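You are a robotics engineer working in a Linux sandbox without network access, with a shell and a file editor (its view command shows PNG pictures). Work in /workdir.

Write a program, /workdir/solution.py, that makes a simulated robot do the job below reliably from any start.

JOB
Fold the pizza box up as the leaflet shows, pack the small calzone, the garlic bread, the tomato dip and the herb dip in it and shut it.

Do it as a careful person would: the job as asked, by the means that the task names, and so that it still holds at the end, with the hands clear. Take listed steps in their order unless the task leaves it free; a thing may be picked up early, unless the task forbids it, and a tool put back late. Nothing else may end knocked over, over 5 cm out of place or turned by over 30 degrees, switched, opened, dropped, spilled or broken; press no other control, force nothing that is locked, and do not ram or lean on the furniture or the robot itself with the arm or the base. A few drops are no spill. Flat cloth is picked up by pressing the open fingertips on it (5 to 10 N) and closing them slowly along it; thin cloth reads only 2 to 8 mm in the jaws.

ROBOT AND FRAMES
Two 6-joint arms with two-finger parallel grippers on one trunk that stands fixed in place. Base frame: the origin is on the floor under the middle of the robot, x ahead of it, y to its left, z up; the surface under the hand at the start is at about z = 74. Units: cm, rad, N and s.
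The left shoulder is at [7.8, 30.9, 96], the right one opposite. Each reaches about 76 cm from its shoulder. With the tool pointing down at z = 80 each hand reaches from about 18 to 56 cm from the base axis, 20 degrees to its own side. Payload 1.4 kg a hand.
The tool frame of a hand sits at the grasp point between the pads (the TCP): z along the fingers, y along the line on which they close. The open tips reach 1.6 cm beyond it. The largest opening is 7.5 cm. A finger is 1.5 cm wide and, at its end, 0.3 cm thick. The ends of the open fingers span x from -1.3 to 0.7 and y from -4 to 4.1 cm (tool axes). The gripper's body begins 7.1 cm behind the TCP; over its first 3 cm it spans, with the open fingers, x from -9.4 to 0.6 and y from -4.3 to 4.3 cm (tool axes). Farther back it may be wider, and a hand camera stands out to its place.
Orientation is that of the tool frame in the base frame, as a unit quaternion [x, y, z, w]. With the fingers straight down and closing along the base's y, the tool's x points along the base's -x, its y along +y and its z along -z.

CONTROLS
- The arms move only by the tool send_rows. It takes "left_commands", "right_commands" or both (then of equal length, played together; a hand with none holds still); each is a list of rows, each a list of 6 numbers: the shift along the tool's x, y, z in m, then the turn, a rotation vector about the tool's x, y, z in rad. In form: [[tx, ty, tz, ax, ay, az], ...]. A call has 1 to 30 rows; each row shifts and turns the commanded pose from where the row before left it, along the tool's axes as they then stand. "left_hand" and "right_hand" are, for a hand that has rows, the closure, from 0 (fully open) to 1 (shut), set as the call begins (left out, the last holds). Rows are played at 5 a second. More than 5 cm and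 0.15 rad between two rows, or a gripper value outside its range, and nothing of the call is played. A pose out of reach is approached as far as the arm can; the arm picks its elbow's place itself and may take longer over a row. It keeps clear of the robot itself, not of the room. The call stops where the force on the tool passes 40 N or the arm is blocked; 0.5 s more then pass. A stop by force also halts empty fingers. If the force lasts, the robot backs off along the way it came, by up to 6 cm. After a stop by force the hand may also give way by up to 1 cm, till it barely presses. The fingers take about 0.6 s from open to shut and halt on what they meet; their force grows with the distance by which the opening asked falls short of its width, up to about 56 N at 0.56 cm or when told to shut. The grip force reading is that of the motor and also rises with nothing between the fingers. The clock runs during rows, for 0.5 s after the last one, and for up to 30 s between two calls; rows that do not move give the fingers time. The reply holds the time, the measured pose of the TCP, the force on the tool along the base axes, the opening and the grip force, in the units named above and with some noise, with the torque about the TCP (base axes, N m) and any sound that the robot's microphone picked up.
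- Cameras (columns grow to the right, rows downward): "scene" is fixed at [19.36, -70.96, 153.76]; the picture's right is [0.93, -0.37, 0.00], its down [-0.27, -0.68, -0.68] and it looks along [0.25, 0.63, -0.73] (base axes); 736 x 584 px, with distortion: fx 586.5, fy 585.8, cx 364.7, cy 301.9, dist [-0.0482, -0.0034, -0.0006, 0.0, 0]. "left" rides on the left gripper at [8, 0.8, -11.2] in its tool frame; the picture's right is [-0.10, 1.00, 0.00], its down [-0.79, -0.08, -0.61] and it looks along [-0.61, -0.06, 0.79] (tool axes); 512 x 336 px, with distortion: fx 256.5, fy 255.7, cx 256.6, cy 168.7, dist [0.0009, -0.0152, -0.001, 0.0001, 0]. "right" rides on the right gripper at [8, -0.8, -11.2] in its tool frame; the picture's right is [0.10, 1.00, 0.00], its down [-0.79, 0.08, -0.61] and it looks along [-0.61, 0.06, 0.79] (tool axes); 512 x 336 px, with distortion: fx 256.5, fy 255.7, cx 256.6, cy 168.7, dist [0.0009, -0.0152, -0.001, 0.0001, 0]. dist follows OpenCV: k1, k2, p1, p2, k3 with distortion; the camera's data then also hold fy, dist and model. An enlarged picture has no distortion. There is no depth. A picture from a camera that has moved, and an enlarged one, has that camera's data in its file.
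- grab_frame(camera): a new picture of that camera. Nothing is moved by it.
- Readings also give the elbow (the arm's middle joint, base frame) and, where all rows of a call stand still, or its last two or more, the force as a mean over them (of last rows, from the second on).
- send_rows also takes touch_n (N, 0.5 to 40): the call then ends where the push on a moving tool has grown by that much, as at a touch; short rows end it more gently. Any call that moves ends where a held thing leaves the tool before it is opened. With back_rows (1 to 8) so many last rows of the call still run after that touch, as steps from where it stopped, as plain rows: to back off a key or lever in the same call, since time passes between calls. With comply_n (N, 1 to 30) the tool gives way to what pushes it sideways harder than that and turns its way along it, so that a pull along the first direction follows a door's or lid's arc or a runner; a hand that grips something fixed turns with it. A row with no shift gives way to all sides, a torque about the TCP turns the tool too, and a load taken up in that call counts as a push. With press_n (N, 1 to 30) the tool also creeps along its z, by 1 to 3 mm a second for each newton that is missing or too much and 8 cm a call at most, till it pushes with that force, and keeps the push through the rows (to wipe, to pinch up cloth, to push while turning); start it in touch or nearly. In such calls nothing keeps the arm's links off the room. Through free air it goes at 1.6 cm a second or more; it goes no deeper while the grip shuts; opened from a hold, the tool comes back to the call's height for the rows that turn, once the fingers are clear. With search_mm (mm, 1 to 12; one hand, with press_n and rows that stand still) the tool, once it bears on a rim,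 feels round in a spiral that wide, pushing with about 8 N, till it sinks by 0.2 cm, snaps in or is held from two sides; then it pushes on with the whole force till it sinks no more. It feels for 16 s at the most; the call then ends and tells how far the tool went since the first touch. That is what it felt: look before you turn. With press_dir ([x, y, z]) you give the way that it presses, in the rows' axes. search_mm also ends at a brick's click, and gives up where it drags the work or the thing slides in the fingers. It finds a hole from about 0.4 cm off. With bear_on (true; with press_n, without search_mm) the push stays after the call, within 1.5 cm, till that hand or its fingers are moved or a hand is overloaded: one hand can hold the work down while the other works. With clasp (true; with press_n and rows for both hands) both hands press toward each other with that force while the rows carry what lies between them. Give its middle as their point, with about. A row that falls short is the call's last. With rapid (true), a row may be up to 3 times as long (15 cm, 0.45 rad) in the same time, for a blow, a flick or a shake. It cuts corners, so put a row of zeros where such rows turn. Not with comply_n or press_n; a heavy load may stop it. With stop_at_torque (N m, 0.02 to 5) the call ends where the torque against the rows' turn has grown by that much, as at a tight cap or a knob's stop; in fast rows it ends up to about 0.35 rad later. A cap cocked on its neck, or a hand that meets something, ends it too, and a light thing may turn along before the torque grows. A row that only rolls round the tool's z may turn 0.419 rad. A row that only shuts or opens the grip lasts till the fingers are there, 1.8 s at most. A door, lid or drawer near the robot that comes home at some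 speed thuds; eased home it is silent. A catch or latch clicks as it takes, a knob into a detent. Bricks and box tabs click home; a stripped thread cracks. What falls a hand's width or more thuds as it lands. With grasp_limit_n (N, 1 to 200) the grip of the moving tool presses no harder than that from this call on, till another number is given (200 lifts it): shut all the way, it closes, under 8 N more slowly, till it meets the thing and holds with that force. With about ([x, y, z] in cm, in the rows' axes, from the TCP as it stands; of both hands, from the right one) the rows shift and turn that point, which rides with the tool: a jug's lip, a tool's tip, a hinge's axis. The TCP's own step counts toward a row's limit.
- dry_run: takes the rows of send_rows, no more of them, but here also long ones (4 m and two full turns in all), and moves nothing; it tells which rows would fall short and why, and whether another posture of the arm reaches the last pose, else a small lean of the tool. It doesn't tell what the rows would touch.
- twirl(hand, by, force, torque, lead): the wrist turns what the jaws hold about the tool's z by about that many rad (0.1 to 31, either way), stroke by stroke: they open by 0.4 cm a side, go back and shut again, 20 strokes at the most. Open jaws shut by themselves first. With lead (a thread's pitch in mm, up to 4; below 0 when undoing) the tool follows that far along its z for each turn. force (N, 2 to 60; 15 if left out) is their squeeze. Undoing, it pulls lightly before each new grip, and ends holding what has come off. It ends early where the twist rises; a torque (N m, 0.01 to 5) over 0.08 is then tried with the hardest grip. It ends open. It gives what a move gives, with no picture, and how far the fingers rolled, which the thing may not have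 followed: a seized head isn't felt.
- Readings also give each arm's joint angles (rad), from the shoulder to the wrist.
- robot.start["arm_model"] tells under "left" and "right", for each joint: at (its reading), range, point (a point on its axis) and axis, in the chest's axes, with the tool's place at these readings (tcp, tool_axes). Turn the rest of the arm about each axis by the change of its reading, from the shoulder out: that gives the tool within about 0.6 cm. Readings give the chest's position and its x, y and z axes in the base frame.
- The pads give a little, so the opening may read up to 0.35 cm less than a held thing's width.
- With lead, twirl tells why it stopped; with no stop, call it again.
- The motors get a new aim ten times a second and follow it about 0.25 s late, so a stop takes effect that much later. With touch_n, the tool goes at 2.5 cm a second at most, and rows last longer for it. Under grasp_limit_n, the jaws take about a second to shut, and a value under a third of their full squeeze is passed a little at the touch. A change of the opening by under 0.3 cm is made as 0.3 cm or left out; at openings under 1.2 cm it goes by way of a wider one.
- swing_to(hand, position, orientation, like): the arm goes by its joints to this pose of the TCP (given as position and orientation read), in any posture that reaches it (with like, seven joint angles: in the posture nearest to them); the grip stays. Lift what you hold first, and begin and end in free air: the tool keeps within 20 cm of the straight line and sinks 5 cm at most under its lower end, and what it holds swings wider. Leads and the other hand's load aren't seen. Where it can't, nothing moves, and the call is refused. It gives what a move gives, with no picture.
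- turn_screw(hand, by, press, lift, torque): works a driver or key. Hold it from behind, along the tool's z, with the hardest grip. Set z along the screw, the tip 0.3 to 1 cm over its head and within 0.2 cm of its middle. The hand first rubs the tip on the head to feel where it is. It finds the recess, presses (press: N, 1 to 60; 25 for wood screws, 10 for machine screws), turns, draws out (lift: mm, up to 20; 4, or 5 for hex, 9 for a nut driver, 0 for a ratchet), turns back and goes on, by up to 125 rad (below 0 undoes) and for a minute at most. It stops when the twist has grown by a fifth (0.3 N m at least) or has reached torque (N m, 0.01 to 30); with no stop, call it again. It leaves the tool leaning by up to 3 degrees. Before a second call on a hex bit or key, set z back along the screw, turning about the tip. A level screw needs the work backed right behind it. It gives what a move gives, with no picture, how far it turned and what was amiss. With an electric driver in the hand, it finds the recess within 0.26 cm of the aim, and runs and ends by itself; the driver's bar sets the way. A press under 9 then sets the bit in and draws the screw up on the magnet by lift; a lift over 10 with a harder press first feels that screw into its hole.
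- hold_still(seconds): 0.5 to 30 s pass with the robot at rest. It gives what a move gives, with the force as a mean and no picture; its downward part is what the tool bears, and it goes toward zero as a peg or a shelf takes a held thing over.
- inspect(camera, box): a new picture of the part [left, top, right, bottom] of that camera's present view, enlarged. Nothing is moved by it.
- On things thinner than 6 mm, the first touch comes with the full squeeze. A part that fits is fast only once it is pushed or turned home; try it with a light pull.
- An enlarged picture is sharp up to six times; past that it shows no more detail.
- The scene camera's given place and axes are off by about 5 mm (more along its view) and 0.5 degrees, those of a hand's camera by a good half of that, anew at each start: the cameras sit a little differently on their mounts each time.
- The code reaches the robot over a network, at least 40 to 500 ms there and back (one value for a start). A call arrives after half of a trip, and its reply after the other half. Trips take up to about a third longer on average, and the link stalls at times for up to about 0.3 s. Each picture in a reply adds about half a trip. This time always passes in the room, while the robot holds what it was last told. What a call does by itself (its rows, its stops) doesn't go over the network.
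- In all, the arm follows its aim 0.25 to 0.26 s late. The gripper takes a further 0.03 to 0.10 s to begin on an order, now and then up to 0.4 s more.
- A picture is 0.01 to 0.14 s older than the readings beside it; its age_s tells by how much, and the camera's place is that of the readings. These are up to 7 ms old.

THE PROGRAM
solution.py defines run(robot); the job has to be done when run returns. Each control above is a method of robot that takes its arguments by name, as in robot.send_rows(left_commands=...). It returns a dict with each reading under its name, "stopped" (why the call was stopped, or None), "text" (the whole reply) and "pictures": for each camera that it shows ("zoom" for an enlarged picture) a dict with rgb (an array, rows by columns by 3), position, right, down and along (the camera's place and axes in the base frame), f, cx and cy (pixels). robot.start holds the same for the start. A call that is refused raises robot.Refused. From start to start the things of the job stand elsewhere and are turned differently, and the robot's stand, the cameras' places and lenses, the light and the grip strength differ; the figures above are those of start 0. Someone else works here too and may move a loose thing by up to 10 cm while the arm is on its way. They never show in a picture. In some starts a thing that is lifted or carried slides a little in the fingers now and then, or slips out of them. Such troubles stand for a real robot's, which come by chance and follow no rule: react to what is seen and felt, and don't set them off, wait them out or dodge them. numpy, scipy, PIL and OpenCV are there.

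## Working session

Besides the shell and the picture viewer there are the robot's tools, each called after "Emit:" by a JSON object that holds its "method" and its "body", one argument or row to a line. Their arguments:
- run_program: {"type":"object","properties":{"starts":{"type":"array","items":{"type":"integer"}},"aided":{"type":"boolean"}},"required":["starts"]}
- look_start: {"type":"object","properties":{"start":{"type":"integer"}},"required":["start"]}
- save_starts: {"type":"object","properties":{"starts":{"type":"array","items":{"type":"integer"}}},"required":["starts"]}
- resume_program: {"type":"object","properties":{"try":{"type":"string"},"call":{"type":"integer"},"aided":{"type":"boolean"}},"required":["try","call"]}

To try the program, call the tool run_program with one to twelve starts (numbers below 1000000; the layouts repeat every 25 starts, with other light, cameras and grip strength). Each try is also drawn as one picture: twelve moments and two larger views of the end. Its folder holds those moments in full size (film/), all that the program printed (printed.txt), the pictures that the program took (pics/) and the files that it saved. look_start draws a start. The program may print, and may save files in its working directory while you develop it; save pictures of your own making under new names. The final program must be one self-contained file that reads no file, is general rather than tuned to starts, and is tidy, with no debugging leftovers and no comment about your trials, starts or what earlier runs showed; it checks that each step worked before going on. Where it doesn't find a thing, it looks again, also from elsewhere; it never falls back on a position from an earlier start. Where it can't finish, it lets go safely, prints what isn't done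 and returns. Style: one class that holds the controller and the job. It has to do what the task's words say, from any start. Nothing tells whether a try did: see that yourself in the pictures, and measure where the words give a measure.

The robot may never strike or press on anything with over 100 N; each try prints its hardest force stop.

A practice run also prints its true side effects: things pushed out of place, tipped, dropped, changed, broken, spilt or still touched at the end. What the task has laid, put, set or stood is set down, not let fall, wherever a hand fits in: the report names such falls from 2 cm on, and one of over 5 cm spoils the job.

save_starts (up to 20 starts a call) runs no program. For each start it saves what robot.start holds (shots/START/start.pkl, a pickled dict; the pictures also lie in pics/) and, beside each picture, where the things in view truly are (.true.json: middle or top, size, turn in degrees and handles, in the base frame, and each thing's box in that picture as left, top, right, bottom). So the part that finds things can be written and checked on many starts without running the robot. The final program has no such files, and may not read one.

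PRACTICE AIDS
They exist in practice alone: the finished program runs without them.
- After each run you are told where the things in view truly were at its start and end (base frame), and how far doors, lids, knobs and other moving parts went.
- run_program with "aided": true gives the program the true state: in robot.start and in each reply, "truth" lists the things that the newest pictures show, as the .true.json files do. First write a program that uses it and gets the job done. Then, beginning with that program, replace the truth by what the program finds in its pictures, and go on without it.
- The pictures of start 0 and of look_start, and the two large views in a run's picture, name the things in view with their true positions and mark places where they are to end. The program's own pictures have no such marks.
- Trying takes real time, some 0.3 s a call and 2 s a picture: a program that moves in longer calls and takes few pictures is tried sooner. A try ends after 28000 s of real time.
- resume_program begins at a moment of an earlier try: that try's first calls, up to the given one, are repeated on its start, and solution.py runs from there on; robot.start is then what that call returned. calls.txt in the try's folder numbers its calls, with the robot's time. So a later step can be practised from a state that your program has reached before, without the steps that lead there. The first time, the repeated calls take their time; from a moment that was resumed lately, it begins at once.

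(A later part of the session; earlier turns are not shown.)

```bash
cd /workdir && cat src/a_geom.py
```

```text
"""Folds the pizza box, packs it and shuts it. Lengths in cm, angles in degrees, joints in rad."""
import itertools
import re
from types import SimpleNamespace

import cv2
import numpy as np
from scipy.sparse.csgraph import dijkstra
from scipy.spatial.distance import cdist
from scipy.spatial.transform import Rotation

HANDS = ('left', 'right')
OTHER = {'left': 'right', 'right': 'left'}
TABLE = 74.0
EX, EY, UP = np.eye(3)


# ---------------------------------------------------------------- poses (4 x 4 matrices)

def vec(*values):
    return np.array(values, float)


def unit(v):
    return v / np.linalg.norm(v, axis=-1, keepdims=True)


def cos(degrees):
    return np.cos(np.radians(degrees))


def sin(degrees):
    return np.sin(np.radians(degrees))


def shift(*offset):
    pose = np.eye(4)
    pose[:3, 3] = np.ravel(offset)
    return pose


def spin(rotvec, about=(0, 0, 0)):
    """The turn by one or many rotation vectors (rad) about a point."""
    pose = np.tile(np.eye(4), np.shape(rotvec)[:-1] + (1, 1))
    pose[..., :3, :3] = Rotation.from_rotvec(rotvec).as_matrix()
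    pose[..., :3, 3] = about - pose[..., :3, :3] @ about
    return pose


def turn(axis, degrees, about=(0, 0, 0)):
    return spin(np.radians(degrees) * axis, about)


def rotvec_of(pose):
    return Rotation.from_matrix(pose[..., :3, :3]).as_rotvec()


def apply(pose, points):
    return np.asarray(points) @ pose[:3, :3].T + pose[:3, 3]


def on_table(x, y, yaw=0.0):
    return shift(x, y, TABLE) @ turn(UP, yaw)


def yaw_of(pose):
    return np.degrees(np.arctan2(pose[1, 0], pose[0, 0]))


def difference(a, b):
    """Shift and rotation vector, in the base axes, that lead from pose a to pose b."""
    return np.concatenate([b[..., :3, 3] - a[..., :3, 3], rotvec_of(b @ np.linalg.inv(a))], -1)


def nudge(pose, step):
    return shift(step[:3]) @ spin(step[3:], pose[:3, 3]) @ pose


# ---------------------------------------------------------------- the arms

JOINTS = [0, 1, 3, 4, 5, 6]  # the third of the seven readings is no joint
STIFFNESS = vec(80, 80, 80, 10, 10, 10) * 100  # N cm per rad
FRICTION = vec(6.5, 30, 19, 20.5, 17, 13) / 1000  # how far a moving joint trails its aim
DRAG = vec(0, 0, 0, .4, .4, .4)  # by how many rows a joint lags behind the first three
TIP = 1.6  # the fingertips lie this far beyond the TCP
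OPEN = 7.5
# The hand as balls in the tool frame: x, z, radius for a finger; x, y, z, radius for the rest.
FINGER_BALLS = vec(
    (0, 1.3, .3), (0, .5, .35), (-1.2, .5, .35), (0, -.5, .4), (-1.2, -.5, .4), (-2.4, -.5, .4),
    (-.1, -1.8, .65), (-1.8, -1.8, .65), (-3.5, -1.8, .65),
    (-.3, -3.2, .95), (-2.2, -3.2, .95), (-4, -3.2, .95), (-5.7, -3.5, .95),
    (-.5, -5, 1.4), (-2.5, -5, 1.4), (-4.5, -5, 1.4), (-6.7, -4.7, 1.4), (-8.8, -4.8, 1.4))
PALM_BALLS = vec(
    *[(x, y, -7.5, 1.7) for x in (-8, -5.6, -3.2, -.8) for y in (-3, 0, 3)],
    *[(-4.4, 0, z, 3.1) for z in (-10.5, -13.5, -16.5)], (-8.3, 0, -10.5, 2),
    (1, 0, -11.7, 1), (3.3, 0, -11.7, 1), (5.6, 0, -11.7, 1), (8.6, 0, -11.7, 2.4))


def arm_from(model, chest):
    """The geometry of an arm from its entry in arm_model."""
    arm = SimpleNamespace(at=np.array(model['at'])[JOINTS], tool=shift(model['tcp'] + chest))
    arm.low, arm.high = np.array(model['range'])[JOINTS].T
    point = arm.point = np.array(model['point'])[JOINTS] + chest
    axis = arm.axis = unit(np.array(model['axis'])[JOINTS])
    arm.tool[:3, :3] = Rotation.from_matrix(np.transpose(model['tool_axes'])).as_matrix()
    wrist = point[4] + axis[4] * ((point[5] - point[4]) @ axis[4])
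    arm.wrist = apply(np.linalg.inv(arm.tool), wrist)
    arm.flaws = np.tile(np.eye(4), (6, 1, 1))
    arm.sag = np.zeros(4)
    fore = apply(spin(axis[2] * .24), unit(point[3] - point[2]))
    out = unit(point[4] - wrist)
    rods = [(1, point[1], point[2], 4.3, 7),
            (1, point[2] - 1.5 * axis[2], point[2] + 1.5 * axis[2], 5, 2),
            (2, point[3] - 21 * fore, point[3] - 18 * fore, 5, 2),
            (2, point[3] - 15 * fore, point[3], 3.8, 6),
            (2, point[3] - 1.5 * axis[2], point[3] + 1.5 * axis[2], 3.9, 2),
            (3, wrist + 4.5 * out, wrist + 7.5 * out, 3.8, 2),
            (3, (point[3] + point[4]) / 2, point[4], 3.8, 1)]
    arm.ball_link = [link for link, _, _, _, count in rods for _ in range(count)]
    arm.balls = vec(*[(*p, r) for _, a, b, r, count in rods for p in np.linspace(a, b, count)])
    return arm


def links(arm, q, flawed=False):
    """For each row of joint angles, how the six links have moved from the model's posture."""
    q = np.atleast_2d(q)
    pose, poses = np.eye(4), []
    for i in range(6):
        if flawed:
            pose = pose @ arm.flaws[i]
        pose = pose @ spin(np.outer(q[:, i] - arm.at[i], arm.axis[i]), arm.point[i])
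        poses.append(pose)
    return np.stack(poses, 1)


def joint_lines(arm, q):
    """Points and axes of the joints, and the pose of the tool."""
    moved = links(arm, q)
    points = np.einsum('nkij,kj->nki', moved[..., :3, :3], arm.point) + moved[..., :3, 3]
    return points, np.einsum('nkij,kj->nki', moved[..., :3, :3], arm.axis), moved[:, 5] @ arm.tool


def jacobian(arm, q, at=(0, 0, 0)):
    points, axes, tool = joint_lines(arm, q)
    place = tool[:, :3, :3] @ at + tool[:, :3, 3]
    return np.concatenate([np.cross(axes, place[:, None] - points), axes], -1).swapaxes(1, 2)


def weight_torques(arm, q):
    """The torque of the arm's own weight on joints 2 to 5 (N m)."""
    points, axes, tool = joint_lines(arm, q)
    hand = (2 * points[:, 5:] + tool[:, None, :3, 3]) / 3
    middles = np.concatenate([(points[:, 1:5] + points[:, 2:6]) / 2, hand], 1)
    masses = np.triu(np.ones((4, 5))) * vec(1.3, 1, .45, .4, .7)
    levers = masses @ middles - masses.sum(1)[:, None] * points[:, 1:5]
    return .098 * np.sum(np.cross(levers, -UP) * axes[:, 1:5], -1)


def read_pose(arm, q):
    """The tool's pose as the robot reckons it."""
    return links(arm, q)[:, 5] @ arm.tool


def true_pose(arm, q):
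    """The tool's pose with the flaws that the cameras have shown."""
    q = np.array(q, ndmin=2)
    q[:, 1:5] += weight_torques(arm, q) * arm.sag
    return links(arm, q, flawed=True)[:, 5] @ arm.tool


def solve(arm, poses):
    """Joint angles of the flawless arm for tool poses, and the reach that is left over."""
    poses = np.concatenate([[arm.tool], np.reshape(poses, (-1, 4, 4))])
    x, y, z = poses[:, :3, 0], poses[:, :3, 1], poses[:, :3, 2]
    wrist = poses[:, :3, :3] @ arm.wrist + poses[:, :3, 3] - arm.point[0]
    outward = unit(wrist * (1, 1, 0))
    across = np.cross(UP, outward)
    fifth = unit(np.cross(z, across))

    def flat(v, ahead=outward):
        return np.sum(v * ahead, -1) + 1j * v[..., 2]

    shoulder, elbow, fourth = flat(arm.point[1:4] - arm.point[0], outward[0])
    pitch = flat(fifth) / flat(fifth)[0]
    span = flat(wrist) + (fourth - flat(wrist)[0]) * pitch - shoulder
    upper, fore, length = abs(elbow - shoulder), abs(fourth - elbow), abs(span)
    rise = np.angle(span) + np.arccos(
        np.clip((upper ** 2 + length ** 2 - fore ** 2) / (2 * upper * length), -1, 1))
    slope = np.angle(span - upper * np.exp(1j * rise))
    q = np.stack([
        np.arctan2(outward[:, 1], outward[:, 0]) * arm.axis[0, 2],
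        -rise, rise - slope, slope - np.angle(pitch),
        np.arcsin(np.sum(z * across, 1)) * np.sign(arm.axis[4] @ fifth[0]),
        np.arctan2(np.sum(fifth * y, 1), -np.sum(fifth * x, 1)) * np.sign(arm.axis[5] @ z[0])], 1)
    return q[1:] - q[0] + arm.at, (upper + fore - length)[1:]


def solve_true(arm, poses):
    """Joint readings at which the real arm has its tool at these poses."""
    poses = np.reshape(poses, (-1, 4, 4))
    q = solve(arm, poses)[0]
    weight = vec(1, 1, 1, 15, 15, 15)[:, None]
    for _ in range(6):
        miss = difference(true_pose(arm, q), poses)[..., None] * weight
        slope = (jacobian(arm, q) * weight).swapaxes(1, 2)
        step = np.linalg.solve(slope @ slope.swapaxes(1, 2) + .5 * np.eye(6), slope @ miss)
        q = np.clip(q + step[..., 0].clip(-.2, .2), arm.low + .01, arm.high - .01)
    if abs(miss).max() > 1:
        raise RuntimeError('a pose is out of reach')
    return q


def balls(arm, q, width):
    """The arm as balls: their middles for each posture, their radii and the room each likes."""
    x, z, radius = FINGER_BALLS.T
    fingers = [np.c_[x, side * (width / 2 + .8 * radius), z, radius] for side in (1, -1)]
    hand = np.vstack([PALM_BALLS] + fingers)
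    middles = np.vstack([arm.balls[:, :3], apply(arm.tool, hand[:, :3])])
    moved = links(arm, q)[:, arm.ball_link + [5] * len(hand)]
    room = np.r_[np.full(len(arm.balls), 3.0), np.clip(.25 * (TIP - hand[:, 2]), .5, 3)]
    return SimpleNamespace(
        middle=np.einsum('nkij,kj->nki', moved[..., :3, :3], middles) + moved[..., :3, 3],
        radius=np.r_[arm.balls[:, 3], hand[:, 3]], room=room,
        at_tip=np.r_[np.zeros(len(arm.balls), bool), hand[:, 2] > 0])


def block(pose, low, high):
    """An obstacle: a cuboid between two corners, given in the frame of a pose."""
    return np.linalg.inv(pose @ shift(np.add(low, high) / 2)), np.subtract(high, low) / 2


def block_distance(solid, points):
    beyond = np.abs(apply(solid[0], points)) - solid[1]
    return np.sqrt(np.square(np.maximum(beyond, 0)).sum(-1))


def finger_pose(point, tilt=0.0, lean=0.0, roll=0.0, width=0.0):
    """A tool pointing down with the tip of its -y finger at a point, closing along y.

    tilt swings the fingertips toward +y, lean toward -x, and roll turns the hand round them.
    """
    axes = np.eye(4)
    axes[:3, :3] = Rotation.from_euler('XYZ', (tilt, lean + 180, -roll), degrees=True).as_matrix()
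    return shift(point + width / 2 * vec(0, cos(tilt), sin(tilt)) - TIP * axes[:3, 2]) @ axes


# ---------------------------------------------------------------- the box

CARD = .27


def box_panels():
    """The flat blank: origin in the middle of the base, y toward the lid, z up."""
    panels = {}

    def add(name, parent, pivot, outward, corners):
        corners = np.c_[corners, np.full(len(corners), CARD / 2)]
        pivot, outward = vec(*pivot, CARD / 2), vec(*outward, 0)
        hinge = shift(pivot)
        hinge[:3, :2] = np.transpose([np.cross(UP, outward), -outward])
        panels[name] = SimpleNamespace(parent=parent, hinge=hinge, corners=corners,
                                       length=((corners - pivot) @ outward).max())

    def both(*half):
        return list(half) + [(-x, y) for x, y in reversed(half)]

    add('base', None, (0, 0), (0, -1), both((9.65, -10.18), (9.65, 10.17)))
    add('front', 'base', (0, -10.18), (0, -1), both((9.8, -15.05), (9.8, -10.18)))
    add('top', 'front', (0, -15.05), (0, -1), both((9.36, -15.75), (9.4, -15.05)))
    add('inner', 'top', (0, -15.75), (0, -1), both(
        (3.55, -20.4), (3.75, -20.7), (6.85, -20.7), (7.08, -20.4), (9.05, -20.4), (9.36, -15.75)))
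    add('back', 'base', (0, 10.17), (0, 1), both((9.68, 10.17), (9.68, 15.04)))
    add('lid', 'back', (0, 15.04), (0, 1), both((9.27, 15.04), (9.27, 34.36)))
    add('flap', 'lid', (0, 34.36), (0, 1), both((8.72, 34.36), (7.55, 38.57)))
    for name, s in (('left', -1), ('right', 1)):
        side, flip = name + ' side', vec(s, 1)
        add(side, 'base', (9.65 * s, 0), (s, 0),
            flip * [(9.65, -9.82), (14.52, -9.82), (14.52, 9.82), (9.65, 9.82)])
        add(name + ' front ear', side, (12.17 * s, -9.82), (0, -1), flip * [
            (9.98, -15.77), (13.25, -15.77), (14.35, -13.75), (14.35, -9.82), (9.98, -9.82)])
        add(name + ' back ear', side, (12.17 * s, 9.82), (0, 1), flip * [
            (9.98, 9.82), (14.35, 9.82), (14.35, 13.5), (13.28, 15.53), (9.98, 15.53)])
        add(name + ' wing', 'lid', (9.2 * s, 26.3), (s, 0), flip * [
            (9.2, 15.75), (10.1, 16.05), (10.95, 16.7), (11.7, 17.6), (12.4, 18.7), (13.3, 20.35),
            (13.3, 32.25), (9.2, 33.75)])
    return panels


PANELS = box_panels()


def panel_poses(box, folds):
    """For each panel, the pose that takes the flat blank's coordinates to where it stands."""
    poses = {None: box}
    for name, panel in PANELS.items():
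        crease = turn(panel.hinge[:3, 0], -folds.get(name, 0), panel.hinge[:3, 3])
        poses[name] = poses[panel.parent] @ crease
    return poses


def polar(along, angle, radius):
    """A point of a panel folded by an angle, in the frame of its hinge (y points inward)."""
    return vec(along, -radius * cos(angle), radius * sin(angle))


FRONT = ('front', 'top', 'inner')
LIFT = (0, 14, 27, 40, 62)
GAP = 5.0
NIP = 3.5
EAR_ARC = (40, 65, 90, 115, 136, 90)
# Rolling the inner wall in: y and z of the inner fingertip, tilt, opening, and force in y and z.
ROLL = ((-10, 10, 25, 5.5, 0, 0), (-9.3, 4.3, 25, 5.5, 0, 0), (-5.9, 5.7, 25, 5.5, 0, 0),
        (-3, 7.8, 22, 5.5, 1.5, .5), (0, 8.5, 20, 5.5, 2, 0), (2, 8.3, 20, 5.5, 2.5, -.5),
        (3.3, 7.1, 20, 5.5, 2, -2), (3.7, 5.2, 20, 5.5, 1.5, -3),
        (3.7, 4.2, 14, 4.2, 2, -3), (3.2, 3.1, 7, 3.4, 2, -3), (2.3, 2.2, 0, 2.4, 2, -2),
        (1.2, 1.8, 0, 1.3, 2, 0))
```

```bash
cd /workdir && cat src/c_motion.py
```

```text
# ---------------------------------------------------------------- the controller and the job

ROBOT_BODY = [block(np.eye(4), (-10, -46, 83), (18.2, 46, 89.5)),
              block(np.eye(4), (-8, -8, 0), (8, 8, 84)),
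              block(np.eye(4), (-8, -4, 88), (3, 4, 160))]
TABLE_TOP = block(np.eye(4), (-200, -200, 0), (200, 200, TABLE))
TOO_TIGHT = .75  # 0 is ample room or play, 1 is a touch or a joint at its end


def option(poses, width=0.0, cost=0.0, **notes):
    """One way for a hand to do a step."""
    return SimpleNamespace(poses=np.array(poses), width=width, cost=cost, **notes)


def tightness_cost(tightness):
    return 6 * np.maximum(tightness, 0) ** 2 + 30 * (tightness > TOO_TIGHT)


def crowding(a, b):
    """How tight it gets between two arms, over all their postures."""
    gaps = cdist(a.middle.reshape(-1, 3), b.middle.reshape(-1, 3))
    gaps = gaps.reshape(len(a.middle), -1, len(b.middle), len(b.radius)).min((0, 2))
    return 1 - (gaps - a.radius[:, None] - b.radius).min() / 4


class Job:
    def __init__(self, robot):
        self.robot = robot
        self.reading = robot.start
        self.arms = {}
        chest = np.array(robot.start['chest position'])
        for hand in HANDS:
            arm = self.arms[hand] = arm_from(robot.start['arm_model'][hand], chest)
            arm.goal = self.joints(hand)
            arm.command = read_pose(arm, arm.goal)[0]
            arm.lead, arm.trim, arm.force, arm.width = np.zeros(6), np.zeros(6), np.zeros(3), OPEN
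        self.box = None
        self.folds = {}
        self.things = {}
        self.table_edge = None
        self.front_hand, self.rear_hand = None, None
        self.random = np.random.default_rng(0)

    # ------------------------------------------------------------ moving

    def joints(self, hand):
        return np.array(self.reading[hand + '_joint angles'])[JOINTS]

    def pose(self, hand):
        return true_pose(self.arms[hand], self.joints(hand))[0]

    def goal(self, hand):
        return true_pose(self.arms[hand], self.arms[hand].goal)[0]

    def call(self, control, **arguments):
        reply = getattr(self.robot, control)(**arguments)
        if 'left_position' in reply:
            self.reading = reply
        return reply

    def send(self, aims, **settings):
        """Sends the arms through these joint aims, with the fingers at their set widths."""
        count = np.arange(max(map(len, aims.values())))
        aims = {hand: rows.take(count, 0, mode='clip') for hand, rows in aims.items()}
        poses = {hand: np.concatenate([[arm.command], read_pose(
            arm, np.clip(aims[hand], arm.low + .003, arm.high - .003))])
            for hand, arm in self.arms.items() if hand in aims}
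        steps = {hand: np.linalg.inv(p[:-1]) @ p[1:] for hand, p in poses.items()}
        parts = np.max([np.maximum(np.linalg.norm(s[:, :3, 3], axis=1) / 4.9,
                                   np.linalg.norm(rotvec_of(s), axis=1) / .148)
                        for s in steps.values()], 0).astype(int) + 1
        rows = {hand: [np.r_[apply(spin(-w * k / n), step[:3, 3]) / 100, w] / n
                       for step, w, n in zip(s, rotvec_of(s), parts) for k in range(n)]
                for hand, s in steps.items()}
        for first in range(0, parts.sum(), 30):
            batch = {hand + '_commands': np.array(r[first:first + 30]).tolist()
                     for hand, r in rows.items()}
            if 'fall short' in self.call('dry_run', **batch)['text']:
                self.break_off(aims, 'a move is out of reach')
            grips = {hand + '_hand': 1 - self.arms[hand].width / OPEN for hand in aims}
            reply = self.call('send_rows', **batch, **grips, **settings)
            for hand in aims:
                arm = self.arms[hand]
                for row in rows[hand][first:first + 30]:
                    arm.command = arm.command @ shift(100 * row[:3]) @ spin(row[3:])
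                if reply['stopped'] or hand + ' hand out of reach' in reply['text']:
                    arm.command = read_pose(arm, self.joints(hand))[0]
            slip = re.search(r'row (\d+).*left the tool', reply['stopped'] or '')
            if slip:
                played = np.searchsorted(parts.cumsum(), first + int(slip[1]))
                return self.send({hand: aims[hand][played:] for hand in aims}, **settings)
            if reply['stopped']:
                self.break_off(aims, 'a move was stopped')

    def break_off(self, hands, why):
        """After a move that was not played out, goes on from where the arms are."""
        for hand in hands:
            arm = self.arms[hand]
            arm.goal, arm.lead, arm.force = self.joints(hand), np.zeros(6), np.zeros(3)
        raise RuntimeError(why)

    def aims(self, hand, goals, forces):
        """Joint aims that lead the goals by the joints' friction and by the force to be given."""
        arm = self.arms[hand]
        if abs(goals[-1] - arm.goal).max() > .01:
            goals, forces = [*goals, goals[-1], goals[-1]], [*forces, forces[-1], forces[-1]]
        aims = []
        for goal in goals:
            step, arm.goal = goal - arm.goal, goal
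            arm.lead = np.clip(arm.lead + step * FRICTION / .002, -FRICTION, FRICTION)
            arm.trim = arm.trim * np.exp(-abs(step) / .05) * (arm.trim * arm.lead > 0)
            aims.append(goal + arm.lead + arm.trim + DRAG * step)
        arm.force = forces[-1]
        levers = jacobian(arm, goals, TIP * UP)[:, :3]
        return aims + np.einsum('nij,ni->nj', levers, forces) / STIFFNESS

    def follow(self, hand, poses, force=None, width=None, pace=1.5, **settings):
        """Moves on straight lines through poses, pushing with one force or with one at each."""
        arm = self.arms[hand]
        poses = np.concatenate([[self.goal(hand)], np.reshape(poses, (-1, 4, 4))])
        forces = np.tile(arm.force, (len(poses), 1))
        if force is not None:
            forces[1:] = force
        if width is not None:
            arm.width = width
        way, pushes = [], []
        for k, step in enumerate(difference(poses[:-1], poses[1:])):
            change = forces[k + 1] - forces[k]
            size = max(np.linalg.norm(step * (1, 1, 1, 14, 14, 14)) / pace, abs(change).max() / 6)
            for share in np.linspace(0, 1, int(size) + 2)[1:]:
                way.append(nudge(poses[k], step * share))
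                pushes.append(forces[k] + change * share)
        self.send({hand: self.aims(hand, solve_true(arm, way), pushes)}, **settings)

    def together(self, ways):
        """Moves both hands in step, each through its own row of poses."""
        self.send({hand: self.aims(hand, solve_true(self.arms[hand], poses), np.zeros((len(poses), 3)))
                   for hand, poses in ways.items()})

    def push(self, hand, force):
        self.follow(hand, self.goal(hand), force)

    def grip(self, hand, width, rows=2, **settings):
        """Sets the opening and returns what it comes to."""
        arm = self.arms[hand]
        arm.width = width
        self.send({hand: self.aims(hand, [arm.goal] * rows, [arm.force] * rows)}, **settings)
        return self.reading[hand + '_grip_width']

    def release(self, hand, width=OPEN):
        """Lets the arm go slack where it is, so that it does not jump, and opens the hand."""
        arm = self.arms[hand]
        arm.goal, arm.lead, arm.force = self.joints(hand), np.zeros(6), np.zeros(3)
        self.grip(hand, arm.width, rows=1)
        self.grip(hand, width)

    def settle(self, hand, within=.15):
        """Works the joints that friction holds off their goals closer to them."""
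        arm = self.arms[hand]
        levers = jacobian(arm, arm.goal)[0, :3]
        for _ in range(4):
            miss = arm.goal - self.joints(hand)
            if np.linalg.norm(levers @ miss) < within:
                break
            matters = abs(miss) * np.linalg.norm(levers, axis=0).clip(10) > within / 2
            led = np.sign(miss) * arm.lead > .8 * FRICTION
            arm.trim = arm.trim + matters * led * .9 * miss.clip(-.025, .025)
            arm.lead = np.where(matters & ~led, .85 * np.sign(miss) * FRICTION, arm.lead)
            self.grip(hand, arm.width, rows=1)

    # ------------------------------------------------------------ planning

    def solids(self, without=(), box=None, **folds):
        """All that the arms have to keep clear of."""
        named = dict(self.things)
        if self.box is not None:
            poses = panel_poses(self.box if box is None else box, {**self.folds, **folds})
            for name, panel in PANELS.items():
                named[name] = block(poses[name], panel.corners.min(0) - CARD / 2 * UP,
                                    panel.corners.max(0) + CARD / 2 * UP)
        return [TABLE_TOP] + [solid for name, solid in named.items() if name not in without]

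    def tightness(self, hand, q, width, solids, tips=False):
        """For each posture, how tight it is at the joints' ends and among the solids."""
        arm = self.arms[hand]
        body = balls(arm, q, width)
        gap = np.min([block_distance(solid, body.middle) for solid in solids], 0)
        for solid in ROBOT_BODY:
            gap[:, 5:] = np.minimum(gap[:, 5:], block_distance(solid, body.middle[:, 5:]))
        tight = (1 - (gap - body.radius) / body.room)[:, ~body.at_tip | tips].max(1)
        return np.maximum(tight, 1 - np.minimum(q - arm.low, arm.high - q).min(1) / .4), body

    def rate(self, hand, options, solids, frame=np.eye(4)):
        """The options, given in a frame, that the hand can carry out: the cheapest first."""
        arm = self.arms[hand]
        poses = frame @ np.array([way.poses for way in options])
        q, spare = solve(arm, poses)
        q, spare = q.reshape(len(options), -1, 6), spare.reshape(len(options), -1).min(1)
        fits = np.flatnonzero((spare > 1) & ((q > arm.low + .1) & (q < arm.high - .1)).all((1, 2)))
        if not len(fits):
            return []
        tight, body = self.tightness(hand, q[fits].reshape(-1, 6), options[0].width, solids)
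        tight = np.maximum(tight.reshape(len(fits), -1).max(1), 1 - spare[fits] / 4)
        rated = []
        for k, t, middle in zip(fits, tight, np.split(body.middle, len(fits))):
            if t <= TOO_TIGHT:
                way = SimpleNamespace(**vars(options[k]), hand=hand)
                way.poses, way.cost = poses[k], way.cost + tightness_cost(t)
                way.body = SimpleNamespace(middle=middle, radius=body.radius)
                rated.append(way)
        return sorted(rated, key=lambda way: way.cost)

    @staticmethod
    def best_beside(ways, body):
        """The best of the rated ways, and its cost, with the other arm where body says."""
        cost, best = np.inf, None
        for way in ways:
            if way.cost >= cost:
                break
            total = way.cost + tightness_cost(crowding(way.body, body))
            if total < cost:
                cost, best = total, way
        return cost, best

    def best_pair(self, holds, works):
        """The cost and the two ways that go best together."""
        best = np.inf, None, None
        for work in works[::len(works) // 3 + 1] if holds else []:
            for _ in range(2):
                hold = self.best_beside(holds, work.body)[1]
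                cost, work = self.best_beside(works, hold.body)
            if cost + hold.cost < best[0]:
                best = cost + hold.cost, hold, work
            if best[0] < holds[0].cost + works[0].cost + .5:
                break
        return best

    def body(self, hand):
        arm = self.arms[hand]
        return balls(arm, solve(arm, self.pose(hand))[0], arm.width)

    def travel(self, hand, pose, width=None, without=()):
        """Takes the hand to a pose on a way that keeps clear of everything."""
        arm = self.arms[hand]
        widest = max(arm.width, width or 0)
        solids, other = self.solids(without), self.body(OTHER[hand])

        def tightness(q):
            tight, body = self.tightness(hand, q, widest, solids, tips=True)
            gaps = np.linalg.norm(body.middle[:, :, None] - other.middle[0], axis=-1)
            return np.maximum(tight, 1 - (gaps - body.radius[:, None] - other.radius).min((1, 2)) / 4)

        def line(a, b, step):
            return np.linspace(a, b, int(abs(b - a).max() / step) + 2)[1:]

        ends = np.array([self.goal(hand), pose])
        lifted = [shift(0, 0, z) @ ends for z in (0, 4, 9, 15)]
        nodes = solve(arm, np.concatenate(lifted + [[self.rest_pose(hand)]]))[0]
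        nodes[2:] = nodes[2:].clip(arm.low + .25, arm.high - .25)
        at_ends = tightness(nodes[:2])
        for spread, allowed in ((.2, .4), (.35, .55), (.5, TOO_TIGHT)):
            seeds = nodes[self.random.integers(0, 9, (2, 60))]
            share = self.random.random((60, 1))
            extra = seeds[0] * share + seeds[1] * (1 - share) + self.random.normal(0, spread, (60, 6))
            nodes = np.vstack([nodes, extra[tightness(extra) < allowed]])
            weighted = nodes * (2, 2, 1.5, 1, 1, .5)
            lengths = cdist(weighted, weighted) + .05
            for _ in range(150):
                distance, before = dijkstra(lengths, indices=1, return_predecessors=True)
                if np.isinf(distance[0]):
                    break
                k, goals = 0, []
                while k != 1:
                    q = line(nodes[k], nodes[before[k]], .04)
                    near_end = (at_ends + .05 - cdist(q, nodes[:2])).max(1)
                    if np.any(tightness(q) > np.maximum(allowed, near_end)):
                        lengths[k, before[k]] = lengths[before[k], k] = np.inf
                        break
                    goals.extend(line(nodes[k], nodes[before[k]], .11))
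                    k = before[k]
                else:
                    arm.width = arm.width if width is None else width
                    goals = solve_true(arm, read_pose(arm, goals))
                    return self.send({hand: self.aims(hand, goals, np.zeros((len(goals), 3)))})
        raise RuntimeError('the %s hand finds no way' % hand)

    def rest_pose(self, hand):
        return finger_pose(vec(30, 1.2 * self.arms[hand].point[0, 1], TABLE + 19), lean=-10)

    def rest(self, hand):
        if np.linalg.norm(difference(self.goal(hand), self.rest_pose(hand))) > 1:
            self.travel(hand, self.rest_pose(hand))
```

```bash
cd /workdir && cat src/e_steps.py
```

```text
    # ------------------------------------------------------------ ways of holding and folding

    def hinge(self, name):
        """The frame of a panel's crease, in the frame of the box."""
        return panel_poses(np.eye(4), self.folds)[PANELS[name].parent] @ PANELS[name].hinge

    @staticmethod
    def press_options(points):
        """Both open fingertips set down on the card."""
        return [option([shift(x, y, z + .55 * abs(sin(lean))) @ turn(UP, yaw) @ finger_pose(0, lean=lean)
                        for z in (3, CARD)], OPEN, lean ** 2 / 1500)
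                for (x, y), yaw, lean in itertools.product(points, range(0, 360, 30), range(-36, 37, 12))]

    def raise_options(self):
        """One finger takes the front end of the blank up by its edge, and the hand closes on it."""
        hinge, length = self.hinge('front'), 10.22
        options = []
        for along, lean, last, roll in itertools.product((-1.5, 1.5), range(-20, 21, 10), (0, 10), (0, 180)):
            low = .55 * abs(sin(lean)) * UP
            outside = vec(along, -length - .6, 0) + low
            way = [outside + 5 * UP, outside] + [polar(along, a, length) + low for a in LIFT]
            poses = [finger_pose(p, 15, lean, roll, GAP) for p in way]
            poses += [finger_pose(polar(along, 75, 7), 12, lean, roll, GAP),
                      finger_pose(polar(along, 90 - last, 3), last, lean, roll, GAP - 2),
                      finger_pose(polar(along, 90 - last, 3), last, lean, roll)]
            options.append(option(hinge @ poses, GAP, lean ** 2 / 300 + (10 - last) / 10))
        return options

    def crease_options(self, name, places, lift=0, end=143):
        """A panel is taken by its faces and turned about its crease, with the blank tipped by lift."""
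        hinge, length, angle = self.hinge(name), PANELS[name].length, self.folds.get(name, 0)
        edge = apply(np.linalg.inv(hinge) @ self.tipped(name, lift) @ hinge, polar(0, angle, length))
        options = []
        for along, tilt, lean, roll in itertools.product(
                places, range(0, 41, 10), range(-45, 46, 15), (0, 180)):
            askew = 90 - tilt - angle - lift
            if -10 < askew < 50 and (tilt or not lift):
                aside = 2.6 * sin(askew) / cos(askew)
                around = finger_pose(edge + along * EX, tilt, lean, roll, aside)
                around = shift(0, 3 * sin(tilt), -3 * cos(tilt)) @ around
                held = finger_pose(polar(along, 90 - tilt, length - 2.6), tilt, lean, roll)
                turned = [turn(EX, 90 - tilt - a) @ held for a in np.linspace(90 - tilt, end, 4)]
                free = turn(EX, 90 - tilt - max(.6 * end, 90 - tilt)) @ held
                options.append(option(hinge @ [around @ shift(0, 0, -4.5 / cos(lean)), around, *turned, free, free @ shift(0, 0, -4.5 / cos(lean))],
                                      4.0, (askew / 35) ** 2 + (lean / 40) ** 2, tilt=tilt, lean=lean, along=along, lift=lift))
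        return options

    def overbend_options(self, name, places):
        """A panel that stands half up is taken by its faces and turned to its crease's end."""
        hinge, angle = self.hinge(name), self.folds[name]
        edge = polar(0, angle, PANELS[name].length)
        options = []
        for along, lean, roll in itertools.product(places, range(-40, 41, 10), (0, 180)):
            around = finger_pose(vec(along, .7 * edge[1], 1.2), 0, lean, roll)
            held = finger_pose(vec(along, 0, 2), 0, lean, roll)
            turned = [turn(EX, 90 - a) @ held for a in (90, 118, 146, 118, 90)]
            way = [shift(0, 0, 5) @ around, around, *turned, shift(0, 0, 5) @ held]
            options.append(option(hinge @ way, 1.0, (lean / 40) ** 2 + along ** 2 / 200, lean=lean, along=along))
        return options

    def overbend(self, name, work):
        hand = work.hand
        self.travel(hand, work.poses[0], OPEN)
        self.follow(hand, work.poses[1])
        self.settle(hand, .3)
        self.note('around', hand)
        self.grip(hand, 0, rows=3)
        self.note('shut', hand)
        self.follow(hand, work.poses[2:5], -3 * UP)
        self.note('over', hand)
        self.follow(hand, work.poses[5:7], 0)
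        self.grip(hand, 4)
        self.follow(hand, work.poses[7])
        self.note('free', hand)

    def tipped(self, name, angle):
        """The move, in the frame of the box, that lifts a side or wing over the opposite edge."""
        way = np.sign(PANELS[name].hinge[0, 3])
        low = polar(0, self.folds.get('left side' if way > 0 else 'right side', 0) - angle, 4.87)
        return shift(0, 0, max(0, -low[2])) @ turn(EY, -way * angle, (-9.65 * way, 0, 0))

    def flatten_options(self):
        """Shut fingers lay the front down again and keep it there."""
        hinge = self.hinge('front')
        way = ((80, 12), (68, 8.3), (45, 8.3), (22, 8.3), (1, 8.3))
        return [option([hinge @ finger_pose(polar(along, a, r), tilt * (1 - a / 80), lean, roll) for a, r in way],
                       cost=(tilt ** 2 + lean ** 2) / 2000)
                for along, tilt, lean, roll in itertools.product(
                    (-7, 0, 7), (0, 18, 36), (-32, -16, 0, 16, 32), (0, 180, -30, 30, 150, 210))]

    def ear_options(self, name):
        """One finger keeps the wall beside an ear down, the other sweeps the ear into the box."""
        x, y, _ = self.hinge(name)[:3, 3]
        frame, away = shift(x, y, 0) @ turn(UP, 90 * np.sign(x)), np.sign(x * y)
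        options = []
        for tilt, lean, roll in itertools.product((0, -8, -16), range(-40, 41, 10), (0, 180)):
            overhang = max(0, 47 * (away * cos(roll) < 0) - away * lean)
            if overhang < 20:
                lead, low = .55 + 4 * sin(overhang), CARD + .55 * abs(sin(lean)) + (y > 0)
                way = [((3.3, -2.3, z), OPEN) for z in (6, 0)] + [((3.3, 1.7, 0), NIP)]
                way += [((3.3 * cos(a), 3.3 * sin(a), .8), OPEN) for a in EAR_ARC]
                way += [((1.2, 3.3, 6), OPEN)]
                poses = [finger_pose(vec(away * (x + lead), y, z + low - width * sin(tilt)),
                                     tilt, lean, roll, width) for (x, y, z), width in way]
                options.append(option(frame @ poses, OPEN, (tilt ** 2 + overhang ** 2 / 2) / 200 + lean ** 2 / 2000, tilt=tilt, lean=lean, roll=roll))
        return options

    def roll_options(self):
        """One finger rolls the inner wall over the ears while the other backs the front wall."""
        hinge = self.hinge('front')
        options = []
        for along, lean, roll in itertools.product((-2, 0, 2), range(-30, 31, 10), (0, 180)):
            options.append(option([hinge @ finger_pose(vec(along, y, z), tilt, lean, roll, -width)
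                                   for y, z, tilt, width, _, _ in ROLL], ROLL[0][3], lean ** 2 / 500))
        return options

    def choose(self, what, holds, works):
        cost, hold, work = self.best_pair(holds, works)
        if cost > 25:
            raise RuntimeError('the arms cannot get at ' + what)
        return hold, work

    def press(self, way, newtons=22):
        self.travel(way.hand, way.poses[0], way.width)
        self.follow(way.hand, way.poses[1], pace=.7)
        self.push(way.hand, -newtons * UP)

    def lift_off(self, way):
        self.push(way.hand, 0)
        self.follow(way.hand, shift(0, 0, 3) @ self.goal(way.hand))

    # ------------------------------------------------------------ the steps

    def raise_front(self):
        hand = self.front_hand
        points = itertools.product((-3, 0, 3), (0, 4))
        hold, work = self.choose(
            'the front wall',
            self.rate(self.rear_hand, self.press_options(points), self.solids(), self.box),
            self.rate(hand, self.raise_options(), self.solids(FRONT), self.box))
        self.rest(hand)
        self.press(hold)
        inward = self.box[:3, 1]
        over, planted, at_edge = work.poses[:3]
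        for attempt in range(4):
            self.travel(hand, over, work.width)
            self.follow(hand, shift(0, 0, .9) @ planted)
            self.settle(hand)
            for loosening in (True, False):
                self.follow(hand, planted, -3 * UP, pace=.3)
                self.follow(hand, at_edge, 5 * inward - 3 * UP, pace=.15)
                if loosening:
                    self.call('grab_frame', camera=hand)
                    self.follow(hand, [shift(0, 0, z) @ at_edge for z in (1.6, .6)], 5 * inward, pace=.5)
                    self.follow(hand, shift(0, 0, .6) @ planted, 0, pace=.3)
            self.follow(hand, work.poses[3:6], 5 * inward, pace=.8)
            self.note('lifted', hand)
            self.follow(hand, work.poses[6:-1], 2 * inward)
            self.note('upright', hand)
            if self.grip(hand, 0, rows=3) > .1:
                break
            self.push(hand, 0)
            self.folds['front'] = 20
        else:
            raise RuntimeError('the front wall does not come up')
        self.folds['front'] = np.degrees(np.arccos(work.poses[-1, :3, 2] @ inward))
        self.follow(hand, work.poses[-1], 0)
        self.lift_off(hold)
        self.note('pinched', hand)
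        self.rest(hold.hand)

    def carry(self, hand, target):
        """Slides the box, which the hand holds by a wall, to another place."""
        grasp = np.linalg.inv(self.box) @ self.pose(hand)
        self.follow(hand, target @ grasp, 0, pace=1)
        self.settle(hand, .3)
        self.box = target

    def let_go(self, hand, rise):
        self.release(hand)
        self.follow(hand, self.goal(hand) @ shift(0, 0, -rise))

    def crease(self, name, work):
        hand, other = work.hand, OTHER[work.hand]
        if work.lift:
            grasp = np.linalg.inv(self.box) @ self.goal(other)
            tips = self.box @ np.array([self.tipped(name, a) for a in np.linspace(0, work.lift, 12)])
            self.together({other: tips @ grasp})
            self.settle(other, .3)
            self.note('tipped', other, name)
            box, self.box = self.box, tips[-1]
        self.travel(hand, work.poses[0], OPEN)
        if work.lift:
            self.box = box
        self.follow(hand, work.poses[1])
        self.settle(hand, .3)
        self.call('grab_frame', camera=hand)
        self.note('around', hand, name)
        self.grip(hand, 0, rows=3)
        self.note('shut', hand, name)
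        if work.lift:
            step = difference(tips[-1] @ np.linalg.inv(self.box) @ work.poses[2], work.poses[1])
            way = [nudge(tip @ np.linalg.inv(self.box) @ work.poses[2], step * share ** 4)
                   for tip, share in zip(tips, np.linspace(0, 1, len(tips)))]
            self.together({other: tips[::-1] @ grasp, hand: way[::-1]})
        else:
            self.follow(hand, work.poses[2])
        self.note('down', hand, name)
        self.follow(hand, work.poses[3:6], 0 if work.lift else -4 * UP)
        self.note('over', hand, name)
        self.follow(hand, [work.poses[4], work.poses[3], work.poses[6]], 0)
        self.release(hand)
        self.follow(hand, work.poses[7])
        self.note('free', hand, name)

    def fold_ear(self, name, hand):
        wall = FRONT if 'front' in name else ('back',)
        works = self.rate(hand, self.ear_options(name), self.solids((name, *wall)), self.box)
        cost, work = self.best_beside(works, self.body(OTHER[hand]))
        self.P(name, len(works), cost, work.tilt, work.lean, work.roll)
        self.travel(hand, work.poses[0], OPEN)
        self.follow(hand, shift(1.5 * UP) @ work.poses[1])
        self.settle(hand, .3)
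        if 'front' in name:
            self.follow(hand, work.poses[1], -8 * UP, pace=.7)
            self.follow(hand, work.poses[2], width=NIP, pace=3)
            self.note('nipped', hand)
        self.follow(hand, work.poses[3:-2], 0, OPEN, pace=1.2)
        self.settle(hand, .4)
        self.call('hold_still', seconds=2)
        self.note('ear', hand)
        self.follow(hand, work.poses[-2:])
        self.folds[name] = 75

    def roll_front(self):
        hand = self.front_hand
        points = itertools.product((-4, 0, 4), (1, 5))
        hold, work = self.choose(
            'the inner wall',
            self.rate(self.rear_hand, self.press_options(points), self.solids(), self.box),
            self.rate(hand, self.roll_options(), self.solids(FRONT + ('left front ear', 'right front ear')), self.box))
        self.press(hold)
        self.travel(hand, work.poses[0], work.width)
        forces = [self.box[:3, :3] @ (0, y, z) for *_, y, z in ROLL]
        for width, rows in itertools.groupby(range(1, len(ROLL)), lambda k: ROLL[k][3]):
            rows = list(rows)
            self.follow(hand, work.poses[rows], [forces[k] for k in rows], width, pace=1)
            self.note('roll', hand)
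            self.call('grab_frame', camera=hand)
        self.grip(hand, 0, 6, grasp_limit_n=25)
        self.note('squeezed', hand)
        self.lift_off(hold)
```

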